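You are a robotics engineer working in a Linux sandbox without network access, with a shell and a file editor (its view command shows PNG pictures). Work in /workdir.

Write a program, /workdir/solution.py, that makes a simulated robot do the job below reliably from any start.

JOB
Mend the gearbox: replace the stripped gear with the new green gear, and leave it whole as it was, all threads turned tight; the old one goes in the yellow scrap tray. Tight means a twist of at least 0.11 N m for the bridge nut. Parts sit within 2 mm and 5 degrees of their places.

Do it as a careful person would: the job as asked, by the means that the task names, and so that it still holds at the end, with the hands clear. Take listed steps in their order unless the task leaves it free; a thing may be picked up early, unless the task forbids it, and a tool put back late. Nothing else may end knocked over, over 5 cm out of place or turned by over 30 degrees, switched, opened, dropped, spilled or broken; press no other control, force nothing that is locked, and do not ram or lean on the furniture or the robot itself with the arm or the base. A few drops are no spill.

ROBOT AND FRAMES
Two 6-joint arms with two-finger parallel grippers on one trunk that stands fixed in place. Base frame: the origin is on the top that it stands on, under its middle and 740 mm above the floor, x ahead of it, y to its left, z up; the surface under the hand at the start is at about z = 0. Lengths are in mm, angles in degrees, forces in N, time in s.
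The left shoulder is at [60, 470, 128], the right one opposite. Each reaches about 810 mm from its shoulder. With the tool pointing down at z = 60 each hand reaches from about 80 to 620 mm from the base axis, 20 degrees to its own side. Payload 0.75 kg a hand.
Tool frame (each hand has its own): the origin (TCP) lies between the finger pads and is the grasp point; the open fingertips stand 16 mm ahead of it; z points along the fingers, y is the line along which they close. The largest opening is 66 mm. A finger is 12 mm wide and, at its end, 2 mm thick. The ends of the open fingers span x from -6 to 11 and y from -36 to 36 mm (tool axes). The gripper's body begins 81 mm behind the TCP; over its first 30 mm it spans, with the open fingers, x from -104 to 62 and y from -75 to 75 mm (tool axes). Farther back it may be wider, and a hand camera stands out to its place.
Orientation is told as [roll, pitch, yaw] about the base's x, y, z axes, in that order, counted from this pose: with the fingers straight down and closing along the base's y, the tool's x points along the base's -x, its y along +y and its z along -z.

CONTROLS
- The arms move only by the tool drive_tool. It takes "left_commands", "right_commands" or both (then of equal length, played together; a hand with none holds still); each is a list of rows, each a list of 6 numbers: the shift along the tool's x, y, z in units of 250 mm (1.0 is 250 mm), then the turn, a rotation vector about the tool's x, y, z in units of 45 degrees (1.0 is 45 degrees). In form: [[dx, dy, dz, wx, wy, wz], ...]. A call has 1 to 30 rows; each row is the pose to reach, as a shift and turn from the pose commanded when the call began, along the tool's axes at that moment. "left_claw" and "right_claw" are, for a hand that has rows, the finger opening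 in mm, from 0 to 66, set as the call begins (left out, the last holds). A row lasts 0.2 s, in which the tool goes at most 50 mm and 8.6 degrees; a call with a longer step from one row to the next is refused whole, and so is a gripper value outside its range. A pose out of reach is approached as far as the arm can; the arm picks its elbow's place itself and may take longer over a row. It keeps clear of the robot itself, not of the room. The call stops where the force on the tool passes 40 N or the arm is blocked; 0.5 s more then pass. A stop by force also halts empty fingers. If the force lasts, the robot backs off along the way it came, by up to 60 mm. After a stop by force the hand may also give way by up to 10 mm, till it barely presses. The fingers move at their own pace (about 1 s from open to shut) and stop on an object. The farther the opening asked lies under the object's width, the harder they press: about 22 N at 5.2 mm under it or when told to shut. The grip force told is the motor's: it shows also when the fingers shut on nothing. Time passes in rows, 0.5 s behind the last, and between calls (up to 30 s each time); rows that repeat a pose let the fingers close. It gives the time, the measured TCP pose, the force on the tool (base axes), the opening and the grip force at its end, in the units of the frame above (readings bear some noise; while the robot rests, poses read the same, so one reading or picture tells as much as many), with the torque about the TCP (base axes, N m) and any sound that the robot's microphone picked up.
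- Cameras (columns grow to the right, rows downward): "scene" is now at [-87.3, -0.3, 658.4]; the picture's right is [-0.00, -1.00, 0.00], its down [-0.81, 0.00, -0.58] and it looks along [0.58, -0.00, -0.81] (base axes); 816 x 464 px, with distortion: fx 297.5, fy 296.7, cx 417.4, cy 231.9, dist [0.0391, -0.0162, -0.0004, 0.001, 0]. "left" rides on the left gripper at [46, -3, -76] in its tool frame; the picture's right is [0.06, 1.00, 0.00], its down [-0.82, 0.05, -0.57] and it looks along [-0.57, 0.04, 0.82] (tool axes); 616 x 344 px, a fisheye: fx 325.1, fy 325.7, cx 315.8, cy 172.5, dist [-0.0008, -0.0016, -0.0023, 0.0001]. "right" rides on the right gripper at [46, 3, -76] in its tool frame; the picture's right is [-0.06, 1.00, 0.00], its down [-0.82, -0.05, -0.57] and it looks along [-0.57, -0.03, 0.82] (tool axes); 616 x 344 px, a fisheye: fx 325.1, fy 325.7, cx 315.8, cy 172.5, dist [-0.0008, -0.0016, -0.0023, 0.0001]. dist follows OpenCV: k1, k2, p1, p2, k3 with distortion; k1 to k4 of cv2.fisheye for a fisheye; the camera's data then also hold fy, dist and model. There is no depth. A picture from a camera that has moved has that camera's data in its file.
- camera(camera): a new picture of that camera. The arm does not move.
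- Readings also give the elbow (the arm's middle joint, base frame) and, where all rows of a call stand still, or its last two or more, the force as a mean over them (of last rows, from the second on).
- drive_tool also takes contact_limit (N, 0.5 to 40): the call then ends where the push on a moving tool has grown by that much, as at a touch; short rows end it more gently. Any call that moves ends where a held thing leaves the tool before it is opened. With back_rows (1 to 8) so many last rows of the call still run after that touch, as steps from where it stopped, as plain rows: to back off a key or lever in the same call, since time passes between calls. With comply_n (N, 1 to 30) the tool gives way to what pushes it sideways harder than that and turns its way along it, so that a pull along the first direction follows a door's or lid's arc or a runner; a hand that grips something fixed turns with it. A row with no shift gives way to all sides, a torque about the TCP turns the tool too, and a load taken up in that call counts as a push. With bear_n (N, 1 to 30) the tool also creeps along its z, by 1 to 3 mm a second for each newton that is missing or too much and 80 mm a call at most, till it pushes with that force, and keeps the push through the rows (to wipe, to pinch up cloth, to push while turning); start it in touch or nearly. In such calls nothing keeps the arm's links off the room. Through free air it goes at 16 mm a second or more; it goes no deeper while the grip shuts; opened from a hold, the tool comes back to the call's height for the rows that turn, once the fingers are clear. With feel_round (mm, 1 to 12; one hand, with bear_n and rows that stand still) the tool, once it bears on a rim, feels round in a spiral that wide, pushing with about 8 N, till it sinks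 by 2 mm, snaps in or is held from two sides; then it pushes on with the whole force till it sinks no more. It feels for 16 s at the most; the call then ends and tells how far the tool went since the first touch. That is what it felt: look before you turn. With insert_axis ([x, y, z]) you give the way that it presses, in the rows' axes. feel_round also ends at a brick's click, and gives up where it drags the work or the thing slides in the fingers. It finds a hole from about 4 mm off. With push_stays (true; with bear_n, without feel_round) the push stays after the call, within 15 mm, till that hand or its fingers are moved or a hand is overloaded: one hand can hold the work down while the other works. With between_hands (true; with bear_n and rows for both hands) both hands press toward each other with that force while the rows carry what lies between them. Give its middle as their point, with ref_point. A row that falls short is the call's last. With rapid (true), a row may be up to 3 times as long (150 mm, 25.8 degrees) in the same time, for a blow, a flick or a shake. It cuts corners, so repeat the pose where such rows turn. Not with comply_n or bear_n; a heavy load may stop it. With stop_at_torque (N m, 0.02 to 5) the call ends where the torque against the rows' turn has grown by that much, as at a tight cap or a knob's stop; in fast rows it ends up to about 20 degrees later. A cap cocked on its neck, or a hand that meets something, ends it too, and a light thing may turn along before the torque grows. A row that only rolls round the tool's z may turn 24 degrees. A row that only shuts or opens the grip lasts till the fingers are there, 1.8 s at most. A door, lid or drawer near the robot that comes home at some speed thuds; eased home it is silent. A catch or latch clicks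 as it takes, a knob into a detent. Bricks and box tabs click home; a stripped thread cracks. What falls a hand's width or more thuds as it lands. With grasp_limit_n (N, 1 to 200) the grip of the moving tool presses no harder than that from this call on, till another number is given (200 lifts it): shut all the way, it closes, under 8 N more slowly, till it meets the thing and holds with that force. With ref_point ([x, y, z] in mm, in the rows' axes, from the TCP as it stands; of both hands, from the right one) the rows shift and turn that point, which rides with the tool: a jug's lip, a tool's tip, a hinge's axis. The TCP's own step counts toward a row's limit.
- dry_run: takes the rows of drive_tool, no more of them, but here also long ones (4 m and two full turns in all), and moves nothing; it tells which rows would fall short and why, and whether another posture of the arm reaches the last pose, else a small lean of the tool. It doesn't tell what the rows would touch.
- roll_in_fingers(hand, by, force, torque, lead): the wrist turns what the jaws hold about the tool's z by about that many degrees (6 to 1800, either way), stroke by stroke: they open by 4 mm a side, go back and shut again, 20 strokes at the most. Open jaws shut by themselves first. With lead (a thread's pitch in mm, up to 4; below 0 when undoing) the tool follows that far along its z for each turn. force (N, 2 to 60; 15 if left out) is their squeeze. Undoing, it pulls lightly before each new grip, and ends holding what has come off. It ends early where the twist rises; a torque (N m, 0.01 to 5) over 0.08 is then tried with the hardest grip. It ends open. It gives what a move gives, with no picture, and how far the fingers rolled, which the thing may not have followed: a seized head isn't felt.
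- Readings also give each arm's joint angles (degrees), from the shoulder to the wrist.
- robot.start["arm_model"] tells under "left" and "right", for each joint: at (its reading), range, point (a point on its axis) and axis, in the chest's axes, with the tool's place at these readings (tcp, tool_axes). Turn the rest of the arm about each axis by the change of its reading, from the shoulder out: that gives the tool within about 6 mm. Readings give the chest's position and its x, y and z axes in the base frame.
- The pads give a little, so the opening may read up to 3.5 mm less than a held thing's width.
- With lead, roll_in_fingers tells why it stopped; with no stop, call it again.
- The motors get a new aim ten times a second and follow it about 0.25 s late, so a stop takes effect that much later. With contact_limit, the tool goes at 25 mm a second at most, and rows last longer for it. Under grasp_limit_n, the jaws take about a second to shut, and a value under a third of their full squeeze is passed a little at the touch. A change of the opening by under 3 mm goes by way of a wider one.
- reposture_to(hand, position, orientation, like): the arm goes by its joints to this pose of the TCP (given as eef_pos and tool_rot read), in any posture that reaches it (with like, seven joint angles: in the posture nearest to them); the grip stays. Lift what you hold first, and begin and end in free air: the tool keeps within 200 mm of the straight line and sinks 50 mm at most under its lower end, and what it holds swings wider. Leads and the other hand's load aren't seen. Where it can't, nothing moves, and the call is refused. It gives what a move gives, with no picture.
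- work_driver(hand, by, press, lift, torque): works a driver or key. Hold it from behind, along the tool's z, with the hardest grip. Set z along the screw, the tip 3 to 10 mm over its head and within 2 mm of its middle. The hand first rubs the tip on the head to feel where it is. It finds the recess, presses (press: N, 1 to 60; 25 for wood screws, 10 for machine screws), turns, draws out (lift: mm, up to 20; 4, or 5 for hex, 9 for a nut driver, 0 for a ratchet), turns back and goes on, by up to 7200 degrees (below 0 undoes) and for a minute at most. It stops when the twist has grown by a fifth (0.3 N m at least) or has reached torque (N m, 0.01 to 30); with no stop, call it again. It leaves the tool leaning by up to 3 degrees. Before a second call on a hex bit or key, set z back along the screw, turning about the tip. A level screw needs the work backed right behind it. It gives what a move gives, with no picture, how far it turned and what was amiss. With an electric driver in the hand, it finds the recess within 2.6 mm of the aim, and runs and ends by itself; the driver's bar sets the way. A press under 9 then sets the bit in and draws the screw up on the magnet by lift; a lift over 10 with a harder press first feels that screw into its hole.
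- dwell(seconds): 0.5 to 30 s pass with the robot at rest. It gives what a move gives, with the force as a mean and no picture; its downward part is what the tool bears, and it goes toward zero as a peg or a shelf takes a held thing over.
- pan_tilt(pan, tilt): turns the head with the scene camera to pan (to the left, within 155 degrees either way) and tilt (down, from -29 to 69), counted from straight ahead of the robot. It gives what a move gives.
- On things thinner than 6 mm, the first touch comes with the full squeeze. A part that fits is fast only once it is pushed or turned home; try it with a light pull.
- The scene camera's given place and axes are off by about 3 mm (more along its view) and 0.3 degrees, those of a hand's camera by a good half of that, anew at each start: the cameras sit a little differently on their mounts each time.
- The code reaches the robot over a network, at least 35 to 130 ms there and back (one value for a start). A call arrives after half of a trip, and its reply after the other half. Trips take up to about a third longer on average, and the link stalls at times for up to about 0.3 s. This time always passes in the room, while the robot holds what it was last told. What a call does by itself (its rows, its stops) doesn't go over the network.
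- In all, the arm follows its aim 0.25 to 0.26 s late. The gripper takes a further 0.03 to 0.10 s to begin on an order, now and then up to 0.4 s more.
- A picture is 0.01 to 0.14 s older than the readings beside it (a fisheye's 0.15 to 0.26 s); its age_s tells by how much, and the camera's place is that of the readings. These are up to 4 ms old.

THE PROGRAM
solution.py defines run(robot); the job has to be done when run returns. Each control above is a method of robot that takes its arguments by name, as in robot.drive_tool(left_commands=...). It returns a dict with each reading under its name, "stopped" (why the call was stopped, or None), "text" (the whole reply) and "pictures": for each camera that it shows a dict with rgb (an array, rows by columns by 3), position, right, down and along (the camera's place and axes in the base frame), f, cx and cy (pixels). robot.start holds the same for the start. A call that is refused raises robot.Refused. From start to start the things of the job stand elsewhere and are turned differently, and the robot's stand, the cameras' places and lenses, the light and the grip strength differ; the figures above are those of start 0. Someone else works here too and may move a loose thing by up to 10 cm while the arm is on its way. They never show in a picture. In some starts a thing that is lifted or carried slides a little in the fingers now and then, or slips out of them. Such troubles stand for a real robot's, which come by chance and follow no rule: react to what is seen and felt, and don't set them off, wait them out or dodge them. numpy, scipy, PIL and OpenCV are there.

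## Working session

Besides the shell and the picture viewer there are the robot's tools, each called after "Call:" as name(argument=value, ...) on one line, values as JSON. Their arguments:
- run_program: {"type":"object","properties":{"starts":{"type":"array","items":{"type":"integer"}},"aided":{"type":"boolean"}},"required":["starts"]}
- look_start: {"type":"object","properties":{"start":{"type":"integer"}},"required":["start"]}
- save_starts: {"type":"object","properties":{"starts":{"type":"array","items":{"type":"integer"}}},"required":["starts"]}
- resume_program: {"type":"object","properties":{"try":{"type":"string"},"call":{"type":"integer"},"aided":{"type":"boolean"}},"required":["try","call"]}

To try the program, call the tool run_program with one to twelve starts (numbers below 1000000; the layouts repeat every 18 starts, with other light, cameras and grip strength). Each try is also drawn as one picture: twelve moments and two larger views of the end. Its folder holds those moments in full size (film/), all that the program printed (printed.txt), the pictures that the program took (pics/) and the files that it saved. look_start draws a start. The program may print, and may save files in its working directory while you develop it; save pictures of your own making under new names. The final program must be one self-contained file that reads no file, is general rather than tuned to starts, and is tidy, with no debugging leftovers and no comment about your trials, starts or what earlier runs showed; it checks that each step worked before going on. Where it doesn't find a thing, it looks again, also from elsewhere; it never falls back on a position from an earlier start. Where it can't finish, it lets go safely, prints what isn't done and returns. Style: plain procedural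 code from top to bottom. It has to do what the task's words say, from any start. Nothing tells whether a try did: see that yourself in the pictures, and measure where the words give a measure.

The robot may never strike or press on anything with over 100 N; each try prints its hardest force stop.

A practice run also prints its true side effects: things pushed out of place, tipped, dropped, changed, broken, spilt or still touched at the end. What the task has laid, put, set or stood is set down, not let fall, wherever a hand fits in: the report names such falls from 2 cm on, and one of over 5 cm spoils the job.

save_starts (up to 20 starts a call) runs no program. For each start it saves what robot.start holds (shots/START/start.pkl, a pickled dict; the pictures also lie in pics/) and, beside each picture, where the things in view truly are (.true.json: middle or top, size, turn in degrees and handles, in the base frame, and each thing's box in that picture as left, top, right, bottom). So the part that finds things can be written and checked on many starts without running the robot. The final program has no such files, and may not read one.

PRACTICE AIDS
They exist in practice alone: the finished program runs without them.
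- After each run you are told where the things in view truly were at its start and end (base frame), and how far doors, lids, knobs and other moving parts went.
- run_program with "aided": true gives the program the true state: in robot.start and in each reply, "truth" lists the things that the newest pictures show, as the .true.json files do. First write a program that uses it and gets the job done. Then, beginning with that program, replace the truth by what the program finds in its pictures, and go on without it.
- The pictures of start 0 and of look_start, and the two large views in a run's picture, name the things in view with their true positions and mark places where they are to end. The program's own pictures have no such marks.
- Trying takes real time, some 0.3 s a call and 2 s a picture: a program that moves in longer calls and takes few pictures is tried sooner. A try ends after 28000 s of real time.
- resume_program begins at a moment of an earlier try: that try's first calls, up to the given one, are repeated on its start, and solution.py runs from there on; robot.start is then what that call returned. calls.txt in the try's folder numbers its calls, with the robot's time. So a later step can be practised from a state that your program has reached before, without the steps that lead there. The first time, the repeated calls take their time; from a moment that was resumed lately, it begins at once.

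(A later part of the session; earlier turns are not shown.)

Call:
run_program(starts=[0,3,8,12,15,16], aided=true)

```text
start 0: the program ran to its end; ended at 913 s after 652 calls; force stops 0; side effects: none; picture: runs/024_start0/film.png
truly, at the start (base frame, mm): blue gear middle [250.0, -13.0, 62.0], turned -90.0 degrees; green gear middle [286.0, -258.0, 30.0], turned 105.0 degrees; white gear middle [250.0, -82.0, 77.0], turned -90.0 degrees; bearing bridge middle [250.0, -40.0, 88.0], turned -90.0 degrees; bridge nut middle [250.0, 50.0, 91.0], turned -90.0 degrees; bridge nut middle [250.0, -130.0, 91.0], turned -90.0 degrees; output pulley middle [250.0, -82.0, 99.0], turned -90.0 degrees; stripped gear middle [250.0, -47.0, 66.0], turned -90.0 degrees; yellow scrap tray top [335.0, 175.0, 22.0], turned -90.0 degrees; motor pinion middle [250.0, 22.0, 59.0], turned to 0.0 degrees (shut 0.0, open 360.0); yellow scrap tray middle [335.0, 175.0, 29.0], turned -90.0 degrees; gearbox frame middle [250.0, -40.0, 56.0], turned -90.0 degrees; cream project board middle [265.0, -40.0, 16.0], turned -90.0 degrees; gearbox leaflet middle [542.0, -32.0, 133.0], turned -89.0 degrees
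truly, at the end (base frame, mm): blue gear middle [251.0, -13.0, 62.0], turned -90.0 degrees; green gear middle [251.0, -47.0, 66.0], turned 106.0 degrees; white gear middle [250.0, -82.0, 77.0], turned -84.0 degrees; bearing bridge middle [250.0, -40.0, 88.0], turned -90.0 degrees; bridge nut middle [251.0, 50.0, 91.0], turned 34.0 degrees; bridge nut middle [250.0, -130.0, 91.0], turned 29.0 degrees; output pulley middle [250.0, -82.0, 99.0], turned -84.0 degrees; stripped gear middle [330.0, 172.0, 34.0], turned -135.0 degrees; yellow scrap tray top [330.0, 174.0, 22.0], turned -90.0 degrees; yellow scrap tray middle [330.0, 174.0, 29.0], turned -90.0 degrees; motor pinion middle [250.0, 21.0, 59.0], turned to -0.0 degrees (shut 0.0, open 360.0); gearbox frame middle [250.0, -40.0, 56.0], turned -90.0 degrees; cream project board middle [265.0, -40.0, 16.0], turned -90.0 degrees; gearbox leaflet middle [542.0, -32.0, 133.0], turned -89.0 degrees
truly, parts that move: motor pinion turns from 0 (shut) to 360 (open) degrees: 0 at the start, 0 to 0 on the way, -0 at the end
Setback: the left hand does not see the gearbox
Setback: something is in the way of the right hand
Setback: something is in the way of the left hand
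time 913 calls 652

start 3: the program ran to its end; ended at 36 s after 26 calls; force stops 0; side effects: gb frame is still touched; picture: runs/024_start3/film.png
truly, at the start (base frame, mm): blue gear middle [300.0, -63.0, 62.0], turned -90.0 degrees; green gear middle [230.0, -338.0, 30.0], turned 14.0 degrees; white gear middle [300.0, -132.0, 77.0], turned -90.0 degrees; bearing bridge middle [300.0, -90.0, 88.0], turned -90.0 degrees; bridge nut middle [300.0, 0.0, 91.0], turned -90.0 degrees; bridge nut middle [300.0, -180.0, 91.0], turned -90.0 degrees; output pulley middle [300.0, -132.0, 99.0], turned -90.0 degrees; stripped gear middle [300.0, -97.0, 66.0], turned -90.0 degrees; yellow scrap tray top [385.0, 125.0, 22.0], turned -90.0 degrees; motor pinion middle [300.0, -28.0, 59.0], turned to 0.0 degrees (shut 0.0, open 360.0); yellow scrap tray middle [385.0, 125.0, 29.0], turned -90.0 degrees; gearbox frame middle [300.0, -90.0, 56.0], turned -90.0 degrees; cream project board middle [315.0, -90.0, 16.0], turned -90.0 degrees; gearbox leaflet middle [585.0, -90.0, 133.0], turned -90.0 degrees
truly, at the end (base frame, mm): blue gear middle [300.0, -63.0, 62.0], turned -90.0 degrees; green gear middle [230.0, -338.0, 30.0], turned 14.0 degrees; white gear middle [300.0, -132.0, 77.0], turned -90.0 degrees; bearing bridge middle [300.0, -90.0, 88.0], turned -90.0 degrees; bridge nut middle [300.0, 0.0, 91.0], turned -90.0 degrees; bridge nut middle [300.0, -180.0, 91.0], turned -90.0 degrees; output pulley middle [300.0, -132.0, 99.0], turned -90.0 degrees; stripped gear middle [300.0, -97.0, 66.0], turned -90.0 degrees; yellow scrap tray top [385.0, 125.0, 22.0], turned -90.0 degrees; motor pinion middle [300.0, -28.0, 59.0], turned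 to -0.0 degrees (shut 0.0, open 360.0); gearbox frame middle [300.0, -90.0, 56.0], turned -90.0 degrees; cream project board middle [315.0, -90.0, 16.0], turned -90.0 degrees; yellow scrap tray middle [385.0, 125.0, 29.0], turned -90.0 degrees; gearbox leaflet middle [585.0, -90.0, 133.0], turned -90.0 degrees
truly, parts that move: motor pinion turns from 0 (shut) to 360 (open) degrees: 0 at the start, 0 to 0 on the way, -0 at the end
Setback: the left hand does not see the gearbox
Setback: the left hand does not see the gearbox
Setback: the left hand does not see the gearbox
Not done
time 36 calls 26

start 8: the program ran to its end; ended at 796 s after 590 calls; force stops 0; side effects: gb frame is still touched; picture: runs/024_start8/film.png
truly, at the start (base frame, mm): blue gear middle [300.0, 37.0, 62.0], turned -90.0 degrees; green gear middle [162.0, -185.0, 30.0], turned -125.0 degrees; white gear middle [300.0, -31.0, 77.0], turned -90.0 degrees; bearing bridge middle [300.0, 10.0, 88.0], turned -90.0 degrees; bridge nut middle [300.0, 100.0, 91.0], turned -90.0 degrees; bridge nut middle [300.0, -80.0, 91.0], turned -90.0 degrees; output pulley middle [300.0, -31.0, 99.0], turned -90.0 degrees; stripped gear middle [300.0, 3.0, 66.0], turned -90.0 degrees; yellow scrap tray top [297.0, 191.0, 22.0], turned 78.0 degrees; yellow scrap tray middle [297.0, 191.0, 29.0], turned 78.0 degrees; gearbox frame middle [300.0, 10.0, 56.0], turned -90.0 degrees; motor pinion middle [300.0, 72.0, 59.0], turned to 0.0 degrees (shut 0.0, open 360.0); cream project board middle [315.0, 10.0, 16.0], turned -90.0 degrees; gearbox leaflet middle [585.0, 10.0, 133.0], turned -90.0 degrees
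truly, at the end (base frame, mm): blue gear middle [301.0, 38.0, 62.0], turned -92.0 degrees; green gear middle [301.0, 4.0, 66.0], turned -116.0 degrees; white gear middle [301.0, -30.0, 77.0], turned -82.0 degrees; bearing bridge middle [301.0, 11.0, 88.0], turned -90.0 degrees; bridge nut middle [301.0, 91.0, 93.0], turned 66.0 degrees; bridge nut middle [301.0, -79.0, 91.0], turned 35.0 degrees; output pulley middle [301.0, -30.0, 99.0], turned -82.0 degrees; stripped gear middle [209.0, -6.0, 30.0], turned -89.0 degrees; yellow scrap tray top [297.0, 192.0, 22.0], turned 78.0 degrees; motor pinion middle [301.0, 73.0, 59.0], turned to 0.0 degrees (shut 0.0, open 360.0); gearbox frame middle [301.0, 11.0, 56.0], turned -90.0 degrees; cream project board middle [315.0, 11.0, 16.0], turned -90.0 degrees; yellow scrap tray middle [297.0, 192.0, 29.0], turned 78.0 degrees; gearbox leaflet middle [585.0, 10.0, 133.0], turned -90.0 degrees
truly, parts that move: motor pinion turns from 0 (shut) to 360 (open) degrees: 0 at the start, 0 to 0 on the way, 0 at the end
Setback: the right nut does not go on
Setback: something is in the way of the left hand
Setback: the left hand does not see the gearbox
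Setback: the left hand does not see the gearbox
Not done
time 796 calls 590

start 12: the program ran to its end; ended at 815 s after 571 calls; force stops 0; side effects: none; picture: runs/024_start12/film.png
truly, at the start (base frame, mm): blue gear middle [350.0, 37.0, 62.0], turned -90.0 degrees; green gear middle [250.0, 108.0, 30.0], turned -26.0 degrees; white gear middle [350.0, -31.0, 77.0], turned -90.0 degrees; bearing bridge middle [350.0, 10.0, 88.0], turned -90.0 degrees; bridge nut middle [350.0, 100.0, 91.0], turned -90.0 degrees; bridge nut middle [350.0, -80.0, 91.0], turned -90.0 degrees; output pulley middle [350.0, -31.0, 99.0], turned -90.0 degrees; stripped gear middle [350.0, 3.0, 66.0], turned -90.0 degrees; yellow scrap tray top [435.0, 225.0, 22.0], turned -90.0 degrees; motor pinion middle [350.0, 72.0, 59.0], turned to -0.0 degrees (shut 0.0, open 360.0); gearbox frame middle [350.0, 10.0, 56.0], turned -90.0 degrees; cream project board middle [365.0, 10.0, 16.0], turned -90.0 degrees; yellow scrap tray middle [435.0, 225.0, 29.0], turned -90.0 degrees; gearbox leaflet middle [635.0, 10.0, 133.0], turned -90.0 degrees
truly, at the end (base frame, mm): blue gear middle [350.0, 38.0, 62.0], turned -90.0 degrees; green gear middle [350.0, 3.0, 66.0], turned 15.0 degrees; white gear middle [350.0, -31.0, 77.0], turned -90.0 degrees; bearing bridge middle [350.0, 11.0, 88.0], turned -90.0 degrees; bridge nut middle [350.0, 101.0, 91.0], turned 32.0 degrees; bridge nut middle [349.0, -79.0, 91.0], turned 60.0 degrees; output pulley middle [350.0, -31.0, 99.0], turned -90.0 degrees; stripped gear middle [436.0, 224.0, 34.0], turned -134.0 degrees; yellow scrap tray top [435.0, 225.0, 22.0], turned -90.0 degrees; yellow scrap tray middle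 [435.0, 225.0, 29.0], turned -90.0 degrees; motor pinion middle [350.0, 72.0, 59.0], turned to 0.0 degrees (shut 0.0, open 360.0); gearbox frame middle [350.0, 11.0, 56.0], turned -90.0 degrees; cream project board middle [365.0, 10.0, 16.0], turned -90.0 degrees; yellow duster middle [134.0, -721.0, 23.0], its own corners [[194.0, -819.0, 13.0], [105.0, -807.0, 20.0], [12.0, -637.0, 21.0], [243.0, -643.0, 29.0]], 37% lying open
truly, parts that move: motor pinion turns from 0 (shut) to 360 (open) degrees: -0 at the start, -0 to -0 on the way, 0 at the end
Setback: something is in the way of the left hand
time 815 calls 571

start 15: the program ran to its end; ended at 957 s after 672 calls; force stops 0; side effects: none; picture: runs/024_start15/film.png
truly, at the start (base frame, mm): blue gear middle [350.0, -13.0, 62.0], turned -90.0 degrees; green gear middle [436.0, 34.0, 30.0], turned -169.0 degrees; white gear middle [350.0, -82.0, 77.0], turned -90.0 degrees; bearing bridge middle [350.0, -40.0, 88.0], turned -90.0 degrees; bridge nut middle [350.0, 50.0, 91.0], turned -90.0 degrees; bridge nut middle [350.0, -130.0, 91.0], turned -90.0 degrees; output pulley middle [350.0, -82.0, 99.0], turned -90.0 degrees; stripped gear middle [350.0, -47.0, 66.0], turned -90.0 degrees; yellow scrap tray top [393.0, 137.0, 22.0], turned -86.0 degrees; gearbox frame middle [350.0, -40.0, 56.0], turned -90.0 degrees; motor pinion middle [350.0, 22.0, 59.0], turned to -0.0 degrees (shut 0.0, open 360.0); cream project board middle [365.0, -40.0, 16.0], turned -90.0 degrees; yellow scrap tray middle [393.0, 137.0, 29.0], turned -86.0 degrees; gearbox leaflet middle [640.0, -53.0, 133.0], turned -89.0 degrees
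truly, at the end (base frame, mm): blue gear middle [350.0, -13.0, 62.0], turned -90.0 degrees; green gear middle [350.0, -47.0, 66.0], turned -75.0 degrees; white gear middle [350.0, -82.0, 77.0], turned -84.0 degrees; bearing bridge middle [350.0, -40.0, 88.0], turned -90.0 degrees; bridge nut middle [351.0, 50.0, 91.0], turned 37.0 degrees; bridge nut middle [350.0, -130.0, 91.0], turned 37.0 degrees; output pulley middle [350.0, -82.0, 99.0], turned -84.0 degrees; stripped gear middle [393.0, 133.0, 34.0], turned -149.0 degrees; yellow scrap tray top [393.0, 137.0, 22.0], turned -86.0 degrees; yellow scrap tray middle [393.0, 137.0, 29.0], turned -86.0 degrees; motor pinion middle [350.0, 21.0, 59.0], turned to -0.0 degrees (shut 0.0, open 360.0); gearbox frame middle [350.0, -40.0, 56.0], turned -90.0 degrees; cream project board middle [365.0, -40.0, 16.0], turned -90.0 degrees
truly, parts that move: motor pinion turns from 0 (shut) to 360 (open) degrees: -0 at the start, -0 to -0 on the way, -0 at the end
Setback: something is in the way of the left hand
time 957 calls 672

start 16: the program ran to its end; ended at 690 s after 492 calls; force stops 0; side effects: none; picture: runs/024_start16/film.png
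truly, at the start (base frame, mm): blue gear middle [350.0, -63.0, 62.0], turned -90.0 degrees; green gear middle [268.0, -284.0, 30.0], turned -64.0 degrees; white gear middle [350.0, -131.0, 77.0], turned -90.0 degrees; bearing bridge middle [350.0, -90.0, 88.0], turned -90.0 degrees; bridge nut middle [350.0, 0.0, 91.0], turned -90.0 degrees; bridge nut middle [350.0, -180.0, 91.0], turned -90.0 degrees; output pulley middle [350.0, -131.0, 99.0], turned -90.0 degrees; stripped gear middle [350.0, -97.0, 66.0], turned -90.0 degrees; yellow scrap tray top [370.0, 94.0, 22.0], turned -77.0 degrees; yellow scrap tray middle [370.0, 94.0, 29.0], turned -77.0 degrees; motor pinion middle [350.0, -28.0, 59.0], turned to 0.0 degrees (shut 0.0, open 360.0); gearbox frame middle [350.0, -90.0, 56.0], turned -90.0 degrees; cream project board middle [365.0, -90.0, 16.0], turned -90.0 degrees; gearbox leaflet middle [640.0, -73.0, 133.0], turned -90.0 degrees
truly, at the end (base frame, mm): green gear middle [350.0, -97.0, 66.0], turned 0.0 degrees; white gear middle [350.0, -131.0, 77.0], turned -83.0 degrees; bearing bridge middle [350.0, -89.0, 88.0], turned -90.0 degrees; bridge nut middle [262.0, 49.0, 24.0], turned 92.0 degrees; bridge nut middle [350.0, -180.0, 91.0], turned 37.0 degrees; output pulley middle [350.0, -131.0, 99.0], turned -83.0 degrees; stripped gear middle [248.0, -16.0, 30.0], turned -135.0 degrees; yellow scrap tray top [370.0, 94.0, 22.0], turned -77.0 degrees; motor pinion middle [350.0, -28.0, 59.0], turned to -0.0 degrees (shut 0.0, open 360.0); yellow scrap tray middle [370.0, 94.0, 29.0], turned -77.0 degrees; gearbox frame middle [350.0, -90.0, 56.0], turned -90.0 degrees; cream project board middle [365.0, -90.0, 16.0], turned -90.0 degrees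; gearbox leaflet middle [640.0, -73.0, 133.0], turned -90.0 degrees
truly, parts that move: motor pinion turns from 0 (shut) to 360 (open) degrees: 0 at the start, 0 to 0 on the way, -0 at the end
Setback: something is in the way of the left hand
Setback: something is in the way of the left hand
Setback: something is in the way of the left hand
Not done
time 690 calls 492
```

```bash
cd /workdir && ls && wc -l src/*.py dev/*.py && cat src/a_base.py src/b_shapes.py
```

```text
dev
pics
runs
shots
solution.py
src
start0
    67 src/a_base.py
   138 src/b_shapes.py
   267 src/c_vision.py
   196 src/d_arm.py
   176 src/e_look.py
   391 src/f_job.py
    76 dev/arm.py
    12 dev/build.py
    21 dev/dbg.py
    28 dev/e3.py
    15 dev/e4.py
    15 dev/e5.py
    20 dev/e6.py
    15 dev/e7.py
     6 dev/fol.py
    95 dev/hooks.py
    27 dev/kin.py
    33 dev/lib0.py
    52 dev/mdl.py
    19 dev/mont.py
    17 dev/ov.py
    17 dev/plt.py
    22 dev/show.py
    19 dev/t1.py
    26 dev/t10.py
    18 dev/t11.py
    13 dev/t12.py
    22 dev/t2.py
    18 dev/t3.py
    57 dev/t4.py
    17 dev/t5.py
    13 dev/t6.py
    28 dev/t7.py
    26 dev/t8.py
    15 dev/t9.py
   138 dev/trk.py
    48 dev/vis0.py
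  2183 total
"""Mend the gearbox: undo the nuts, lift the bridge off, swap the gear, build it up again and scrap the old gear.

Poses are 4 x 4 matrices in mm, angles are in degrees. The gearbox's own frame has its origin on the table under
the gearbox's middle, y toward the motor end and z up. A part's frame has its origin in the middle of its underside.
"""
from types import SimpleNamespace

import cv2
import numpy as np

inv, norm = np.linalg.inv, np.linalg.norm
S = SimpleNamespace()  # what the program knows of the robot and the things


class Setback(Exception):
    """A step did not work out."""


# ---------------------------------------------------------------- poses

def turn(v):
    return cv2.Rodrigues(np.radians(np.array(v, float)))[0]


def rotvec(R):
    return np.degrees(cv2.Rodrigues(np.ascontiguousarray(R))[0].ravel())


def pose(p=(0, 0, 0), R=np.eye(3)):
    M = np.eye(4)
    M[:3, :3], M[:3, 3] = R, p
    return M


def apply(M, P):
    return np.asarray(P, float) @ M[:3, :3].T + M[:3, 3]


def gap(A, B):
    """The shift and turn, in the outer frame's axes, that take A to B."""
    return np.r_[B[:3, 3] - A[:3, 3], rotvec(B[:3, :3] @ A[:3, :3].T)]


def shifted(M, d):
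    return pose(M[:3, 3] + d[:3], turn(d[3:]) @ M[:3, :3])


def raised(M, z):
    return pose((0, 0, z)) @ M


def spun(M, angle):
    return M @ pose(R=turn([0, 0, angle]))


def pointing(roll, pitch, yaw):
    return turn([0, 0, yaw]) @ turn([0, pitch, 0]) @ turn([roll, 0, 0]) @ np.diag([-1., 1, -1])


def from_axes(axes):
    return turn(rotvec(np.array(axes, float).T))


def cross(a, b):
    return a[..., 0] * b[..., 1] - a[..., 1] * b[..., 0]


# ---------------------------------------------------------------- the things, as stacks of coloured prisms

PALETTE = {'board': (190, 172, 140), 'wood': (160, 125, 80), 'frame': (66, 62, 62), 'red': (150, 32, 24),
           'brass': (135, 92, 24), 'blue': (30, 58, 120), 'green': (30, 90, 36), 'brown': (100, 64, 36),
           'black': (36, 32, 30), 'yellow': (185, 130, 8), 'hole': (12, 14, 10)}
COLOURS = list(PALETTE)


def ring(r, x=0, y=0, n=24):
    t = np.arange(n) * 2 * np.pi / n
    return np.c_[x + r * np.cos(t), y + r * np.sin(t)]


def rect(x0, x1, y0, y1):
    return np.array([[x0, y0], [x1, y0], [x1, y1], [x0, y1]], float)


def wheel():
    tooth = np.array([[21.65, -1.4], [25.7, -.5], [25.7, .5], [21.65, 1.4]])
    return np.vstack([tooth @ turn([0, 0, 7.5 + 15 * i])[:2, :2].T for i in range(24)])


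def prism(colour, z0, z1, *loops, sharp=True):
    """Without a colour, a prism only hides what is behind it. The edges of sharp ones are looked for in pictures."""
    a = np.vstack(loops)
    return SimpleNamespace(colour=COLOURS.index(colour) if colour else -1, z=np.array([z0, z1], float), corner=a,
                           ahead=np.vstack([np.roll(l, -1, 0) - l for l in loops]),
                           behind=np.vstack([l - np.roll(l, 1, 0) for l in loops]),
                           lo=a.min(0), hi=a.max(0), round=len(loops[0]) > 4, sharp=sharp and bool(colour))


def moved(shape, by, sharp=True):
    return [SimpleNamespace(**{**vars(p), 'z': p.z + by[2], 'corner': p.corner + by[:2], 'lo': p.lo + by[:2],
                               'hi': p.hi + by[:2], 'sharp': p.sharp and sharp}) for p in shape]


def gear(colour):
    return [prism(colour, 0, 8, ring(7), sharp=False), prism(colour, 8, 16, wheel()),
            prism(colour, 16, 24, ring(9), sharp=False), prism('hole', 24, 24.05, ring(2.6, n=12))]


def bridge(rise):
    """The white gear and its pulley come off with the bridge. They hang in it, or rise in it where they are borne."""
    holes = [ring(2.7, 0, y, 12) for y in (-STUD_Y, GEAR_Y, BLUE_Y, STUD_Y)]
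    shaft = moved(PULLEY, (0, 0, 4)) + [prism(None, -18, -10, ring(26)), prism(None, -34, 4, ring(7))]
    return [prism('red', 0, 4, rect(-13, 13, -102, 102), *holes),
            prism('red', 4, 14, rect(-13, -10, -18, 70), rect(10, 13, -18, 70))] + moved(shaft, (0, WHITE_Y, rise))


def grasp(point, lean):
    """The tool's pose that has a point between its pads, closing along x with the camera on the y side."""
    R = turn([lean, 0, 0]) @ pointing(0, 0, -90)
    return pose(np.array(point) - R @ [1 if lean else 0, 0, 9], R)


BOARD_TOP, PLATE_TOP, PILLAR_TOP, PIN_TOP, PULLEY_SEAT, STUD_TOP = 18, 54, 81, 85, 92, 95
BLUE_Y, GEAR_Y, WHITE_Y, STUD_Y = 27.3, -7.1, -41.5, 90
BOARD = [prism('board', 0, BOARD_TOP, rect(-145, 175, -340, 340), sharp=False)]
# The rim round the frame, the leaflet and three pegs.
FIXTURES = [prism('wood', 18, 26, rect(-39, 39, -110, 110), rect(-33, 33, -104, 104), sharp=False),
            prism(None, 18, 19, rect(-33, 33, -104, 104)),
            *[prism(None, 0, z, rect(x, 400, -240, 240)) for x, z in ((186, 50), (212, 120), (250, 270))],
            *[prism(None, 18, 32, ring(3, x, -190, 12)) for x in (-45, 30, 105)]]
FRAME = [prism('frame', 50, PLATE_TOP, rect(-32, 32, -103, 103)),
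         prism('frame', 18, 50, rect(-32, 32, -103, -97), rect(-32, 32, 97, 103)),
         prism(None, PLATE_TOP, 64, ring(12, 0, 62)), prism(None, PLATE_TOP, 62, ring(26, 0, BLUE_Y)),
         prism(None, 62, 70, ring(12, 0, BLUE_Y)),
         *[prism(None, PLATE_TOP, PIN_TOP, ring(2.5, 0, y, 6)) for y in (BLUE_Y, GEAR_Y, WHITE_Y)],
         *[prism('brass', PLATE_TOP, PILLAR_TOP, ring(5.2, 0, y, 12)) for y in (-STUD_Y, STUD_Y)],
         *[prism(None, PILLAR_TOP, STUD_TOP, ring(2.5, 0, y, 6)) for y in (-STUD_Y, STUD_Y)]]
NUT = [prism('brass', 0, 3, ring(5), sharp=False), prism('brass', 3, 12, ring(10), ring(2.6, n=12))]
PULLEY = [prism('black', 11, 13, ring(15)), prism(None, 0, 11, ring(14.8))]
TRAY_EDGE = np.vstack([ring(10, 45 * x, 45 * y, 12)[np.arange(4) + 3 * i - 12]
                       for i, (x, y) in enumerate([(1, 1), (-1, 1), (-1, -1), (1, -1)])])
TRAY = [prism('yellow', 0, 22, TRAY_EDGE)]
TRAY[0].round = False

# The left hand as it steadies the frame.
STEADYING = [prism(None, 54, 130, rect(-50, -19, 76, 150), rect(19, 50, 76, 150)),
             prism(None, 85, 300, rect(-78, 78, 130, 330)), prism(None, 195, 300, rect(-26, 26, 85, 140)),
             prism(None, 62, 100, rect(-16, 16, 150, 210))]

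SIDE = {'left': 1, 'right': -1}
OTHER = {'left': 'right', 'right': 'left'}
# spins: turns that leave a part as it was; phases: turns to try when looking for it; middle, area: its patch from above
GEAR_WAYS = dict(seat=(0, GEAR_Y, PLATE_TOP), hand='right', grasp=grasp((0, 0, 12), 15), opening=66, width=49,
                 spins=range(0, 360, 15), phases=(0, -5, 5), lying=pose(), middle=12, area=1600)
NUT_WAYS = dict(shape=NUT, colour='brass', grasp=spun(grasp((0, 0, 12), 0), 180), opening=34, width=18.3,
                spins=range(0, 360, 15), phases=(0,), lying=pose(), middle=8, area=330)
PARTS = {
    'old gear': SimpleNamespace(shape=gear('brown'), colour='brown', **GEAR_WAYS),
    'new gear': SimpleNamespace(shape=gear('green'), colour='green', **GEAR_WAYS),
    'left nut': SimpleNamespace(seat=(0, STUD_Y, 85), hand='left', **NUT_WAYS),
    'right nut': SimpleNamespace(seat=(0, -STUD_Y, 85), hand='right', **NUT_WAYS),
    'bridge': SimpleNamespace(shape=bridge(7), colour='red', seat=(0, 0, PILLAR_TOP), hand='right',
                              grasp=grasp((0, -9, 5), 15), opening=44, width=25.3, spins=(0,), phases=(0,),
                              lying=pose((0, 0, 18.2), turn([-10.2, 0, 0])), middle=24, area=4600),
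    'tray': SimpleNamespace(shape=TRAY, colour='yellow', phases=(0,), lying=pose(), middle=12, area=10000)}
HANGING = {**{name: part.shape for name, part in PARTS.items()}, 'bridge': bridge(0)}
# The edge of a finger that the hand's camera sees, from the finger's inner face.
FINGER = np.array([[15.6, 18.65, -20], [8.73, .26, 17], [-1.02, -.13, 16], [-21.93, 5.76, -40]])


def hand_points(width):
    fingers = [(x, side * (width / 2 + y), z)
               for z, x0, x1, thick in ((17, -6, 11, 3), (0, -8, 12, 10), (-20, -15, 16, 19), (-50, -26, 25, 32))
               for x in (x0, (x0 + x1) / 2, x1) for y in (0, thick) for side in (1, -1)]
    rail = [(x, y, -81) for x in (-32, 0, 32) for y in np.linspace(-75, 75, 7)]
    block = [(x, y, z) for x in (-104, -80, -55) for y in (-24, 0, 24) for z in (-81, -125)]
    camera = [(x, y, z) for x in (35, 62) for y in (-14, 14) for z in (-62, -95)]
    return np.array(fingers + rail + block + camera, float)


def rim_points(p, step):
    """Points along a prism's sides, about a step apart, with the direction of the side at each."""
    length = norm(p.ahead, axis=1)
    n = np.ceil(length / step).astype(int)
    i = np.repeat(np.arange(len(n)), n)
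    along = (np.arange(n.sum()) - np.repeat(n.cumsum() - n, n) + .5) / n[i]
    return p.corner[i] + along[:, None] * p.ahead[i], p.ahead[i] / length[i, None]


def underside(shape):
    return np.vstack([np.insert(rim_points(p, 8)[0], 2, p.z[0], 1) for p in shape])


def clearance(points, things):
    """How far the points stay from the things."""
    least = np.inf
    for shape, M in things:
        Q = apply(inv(M), points)
        for p in shape:
            out, half = np.abs(Q[..., :2] - (p.lo + p.hi) / 2), (p.hi - p.lo) / 2
            beside = norm(out, axis=-1) - half[0] if p.round else (out - half).max(-1)
            least = min(least, np.maximum(beside, np.abs(Q[..., 2] - p.z.mean()) - np.ptp(p.z) / 2).min())
    return least
```

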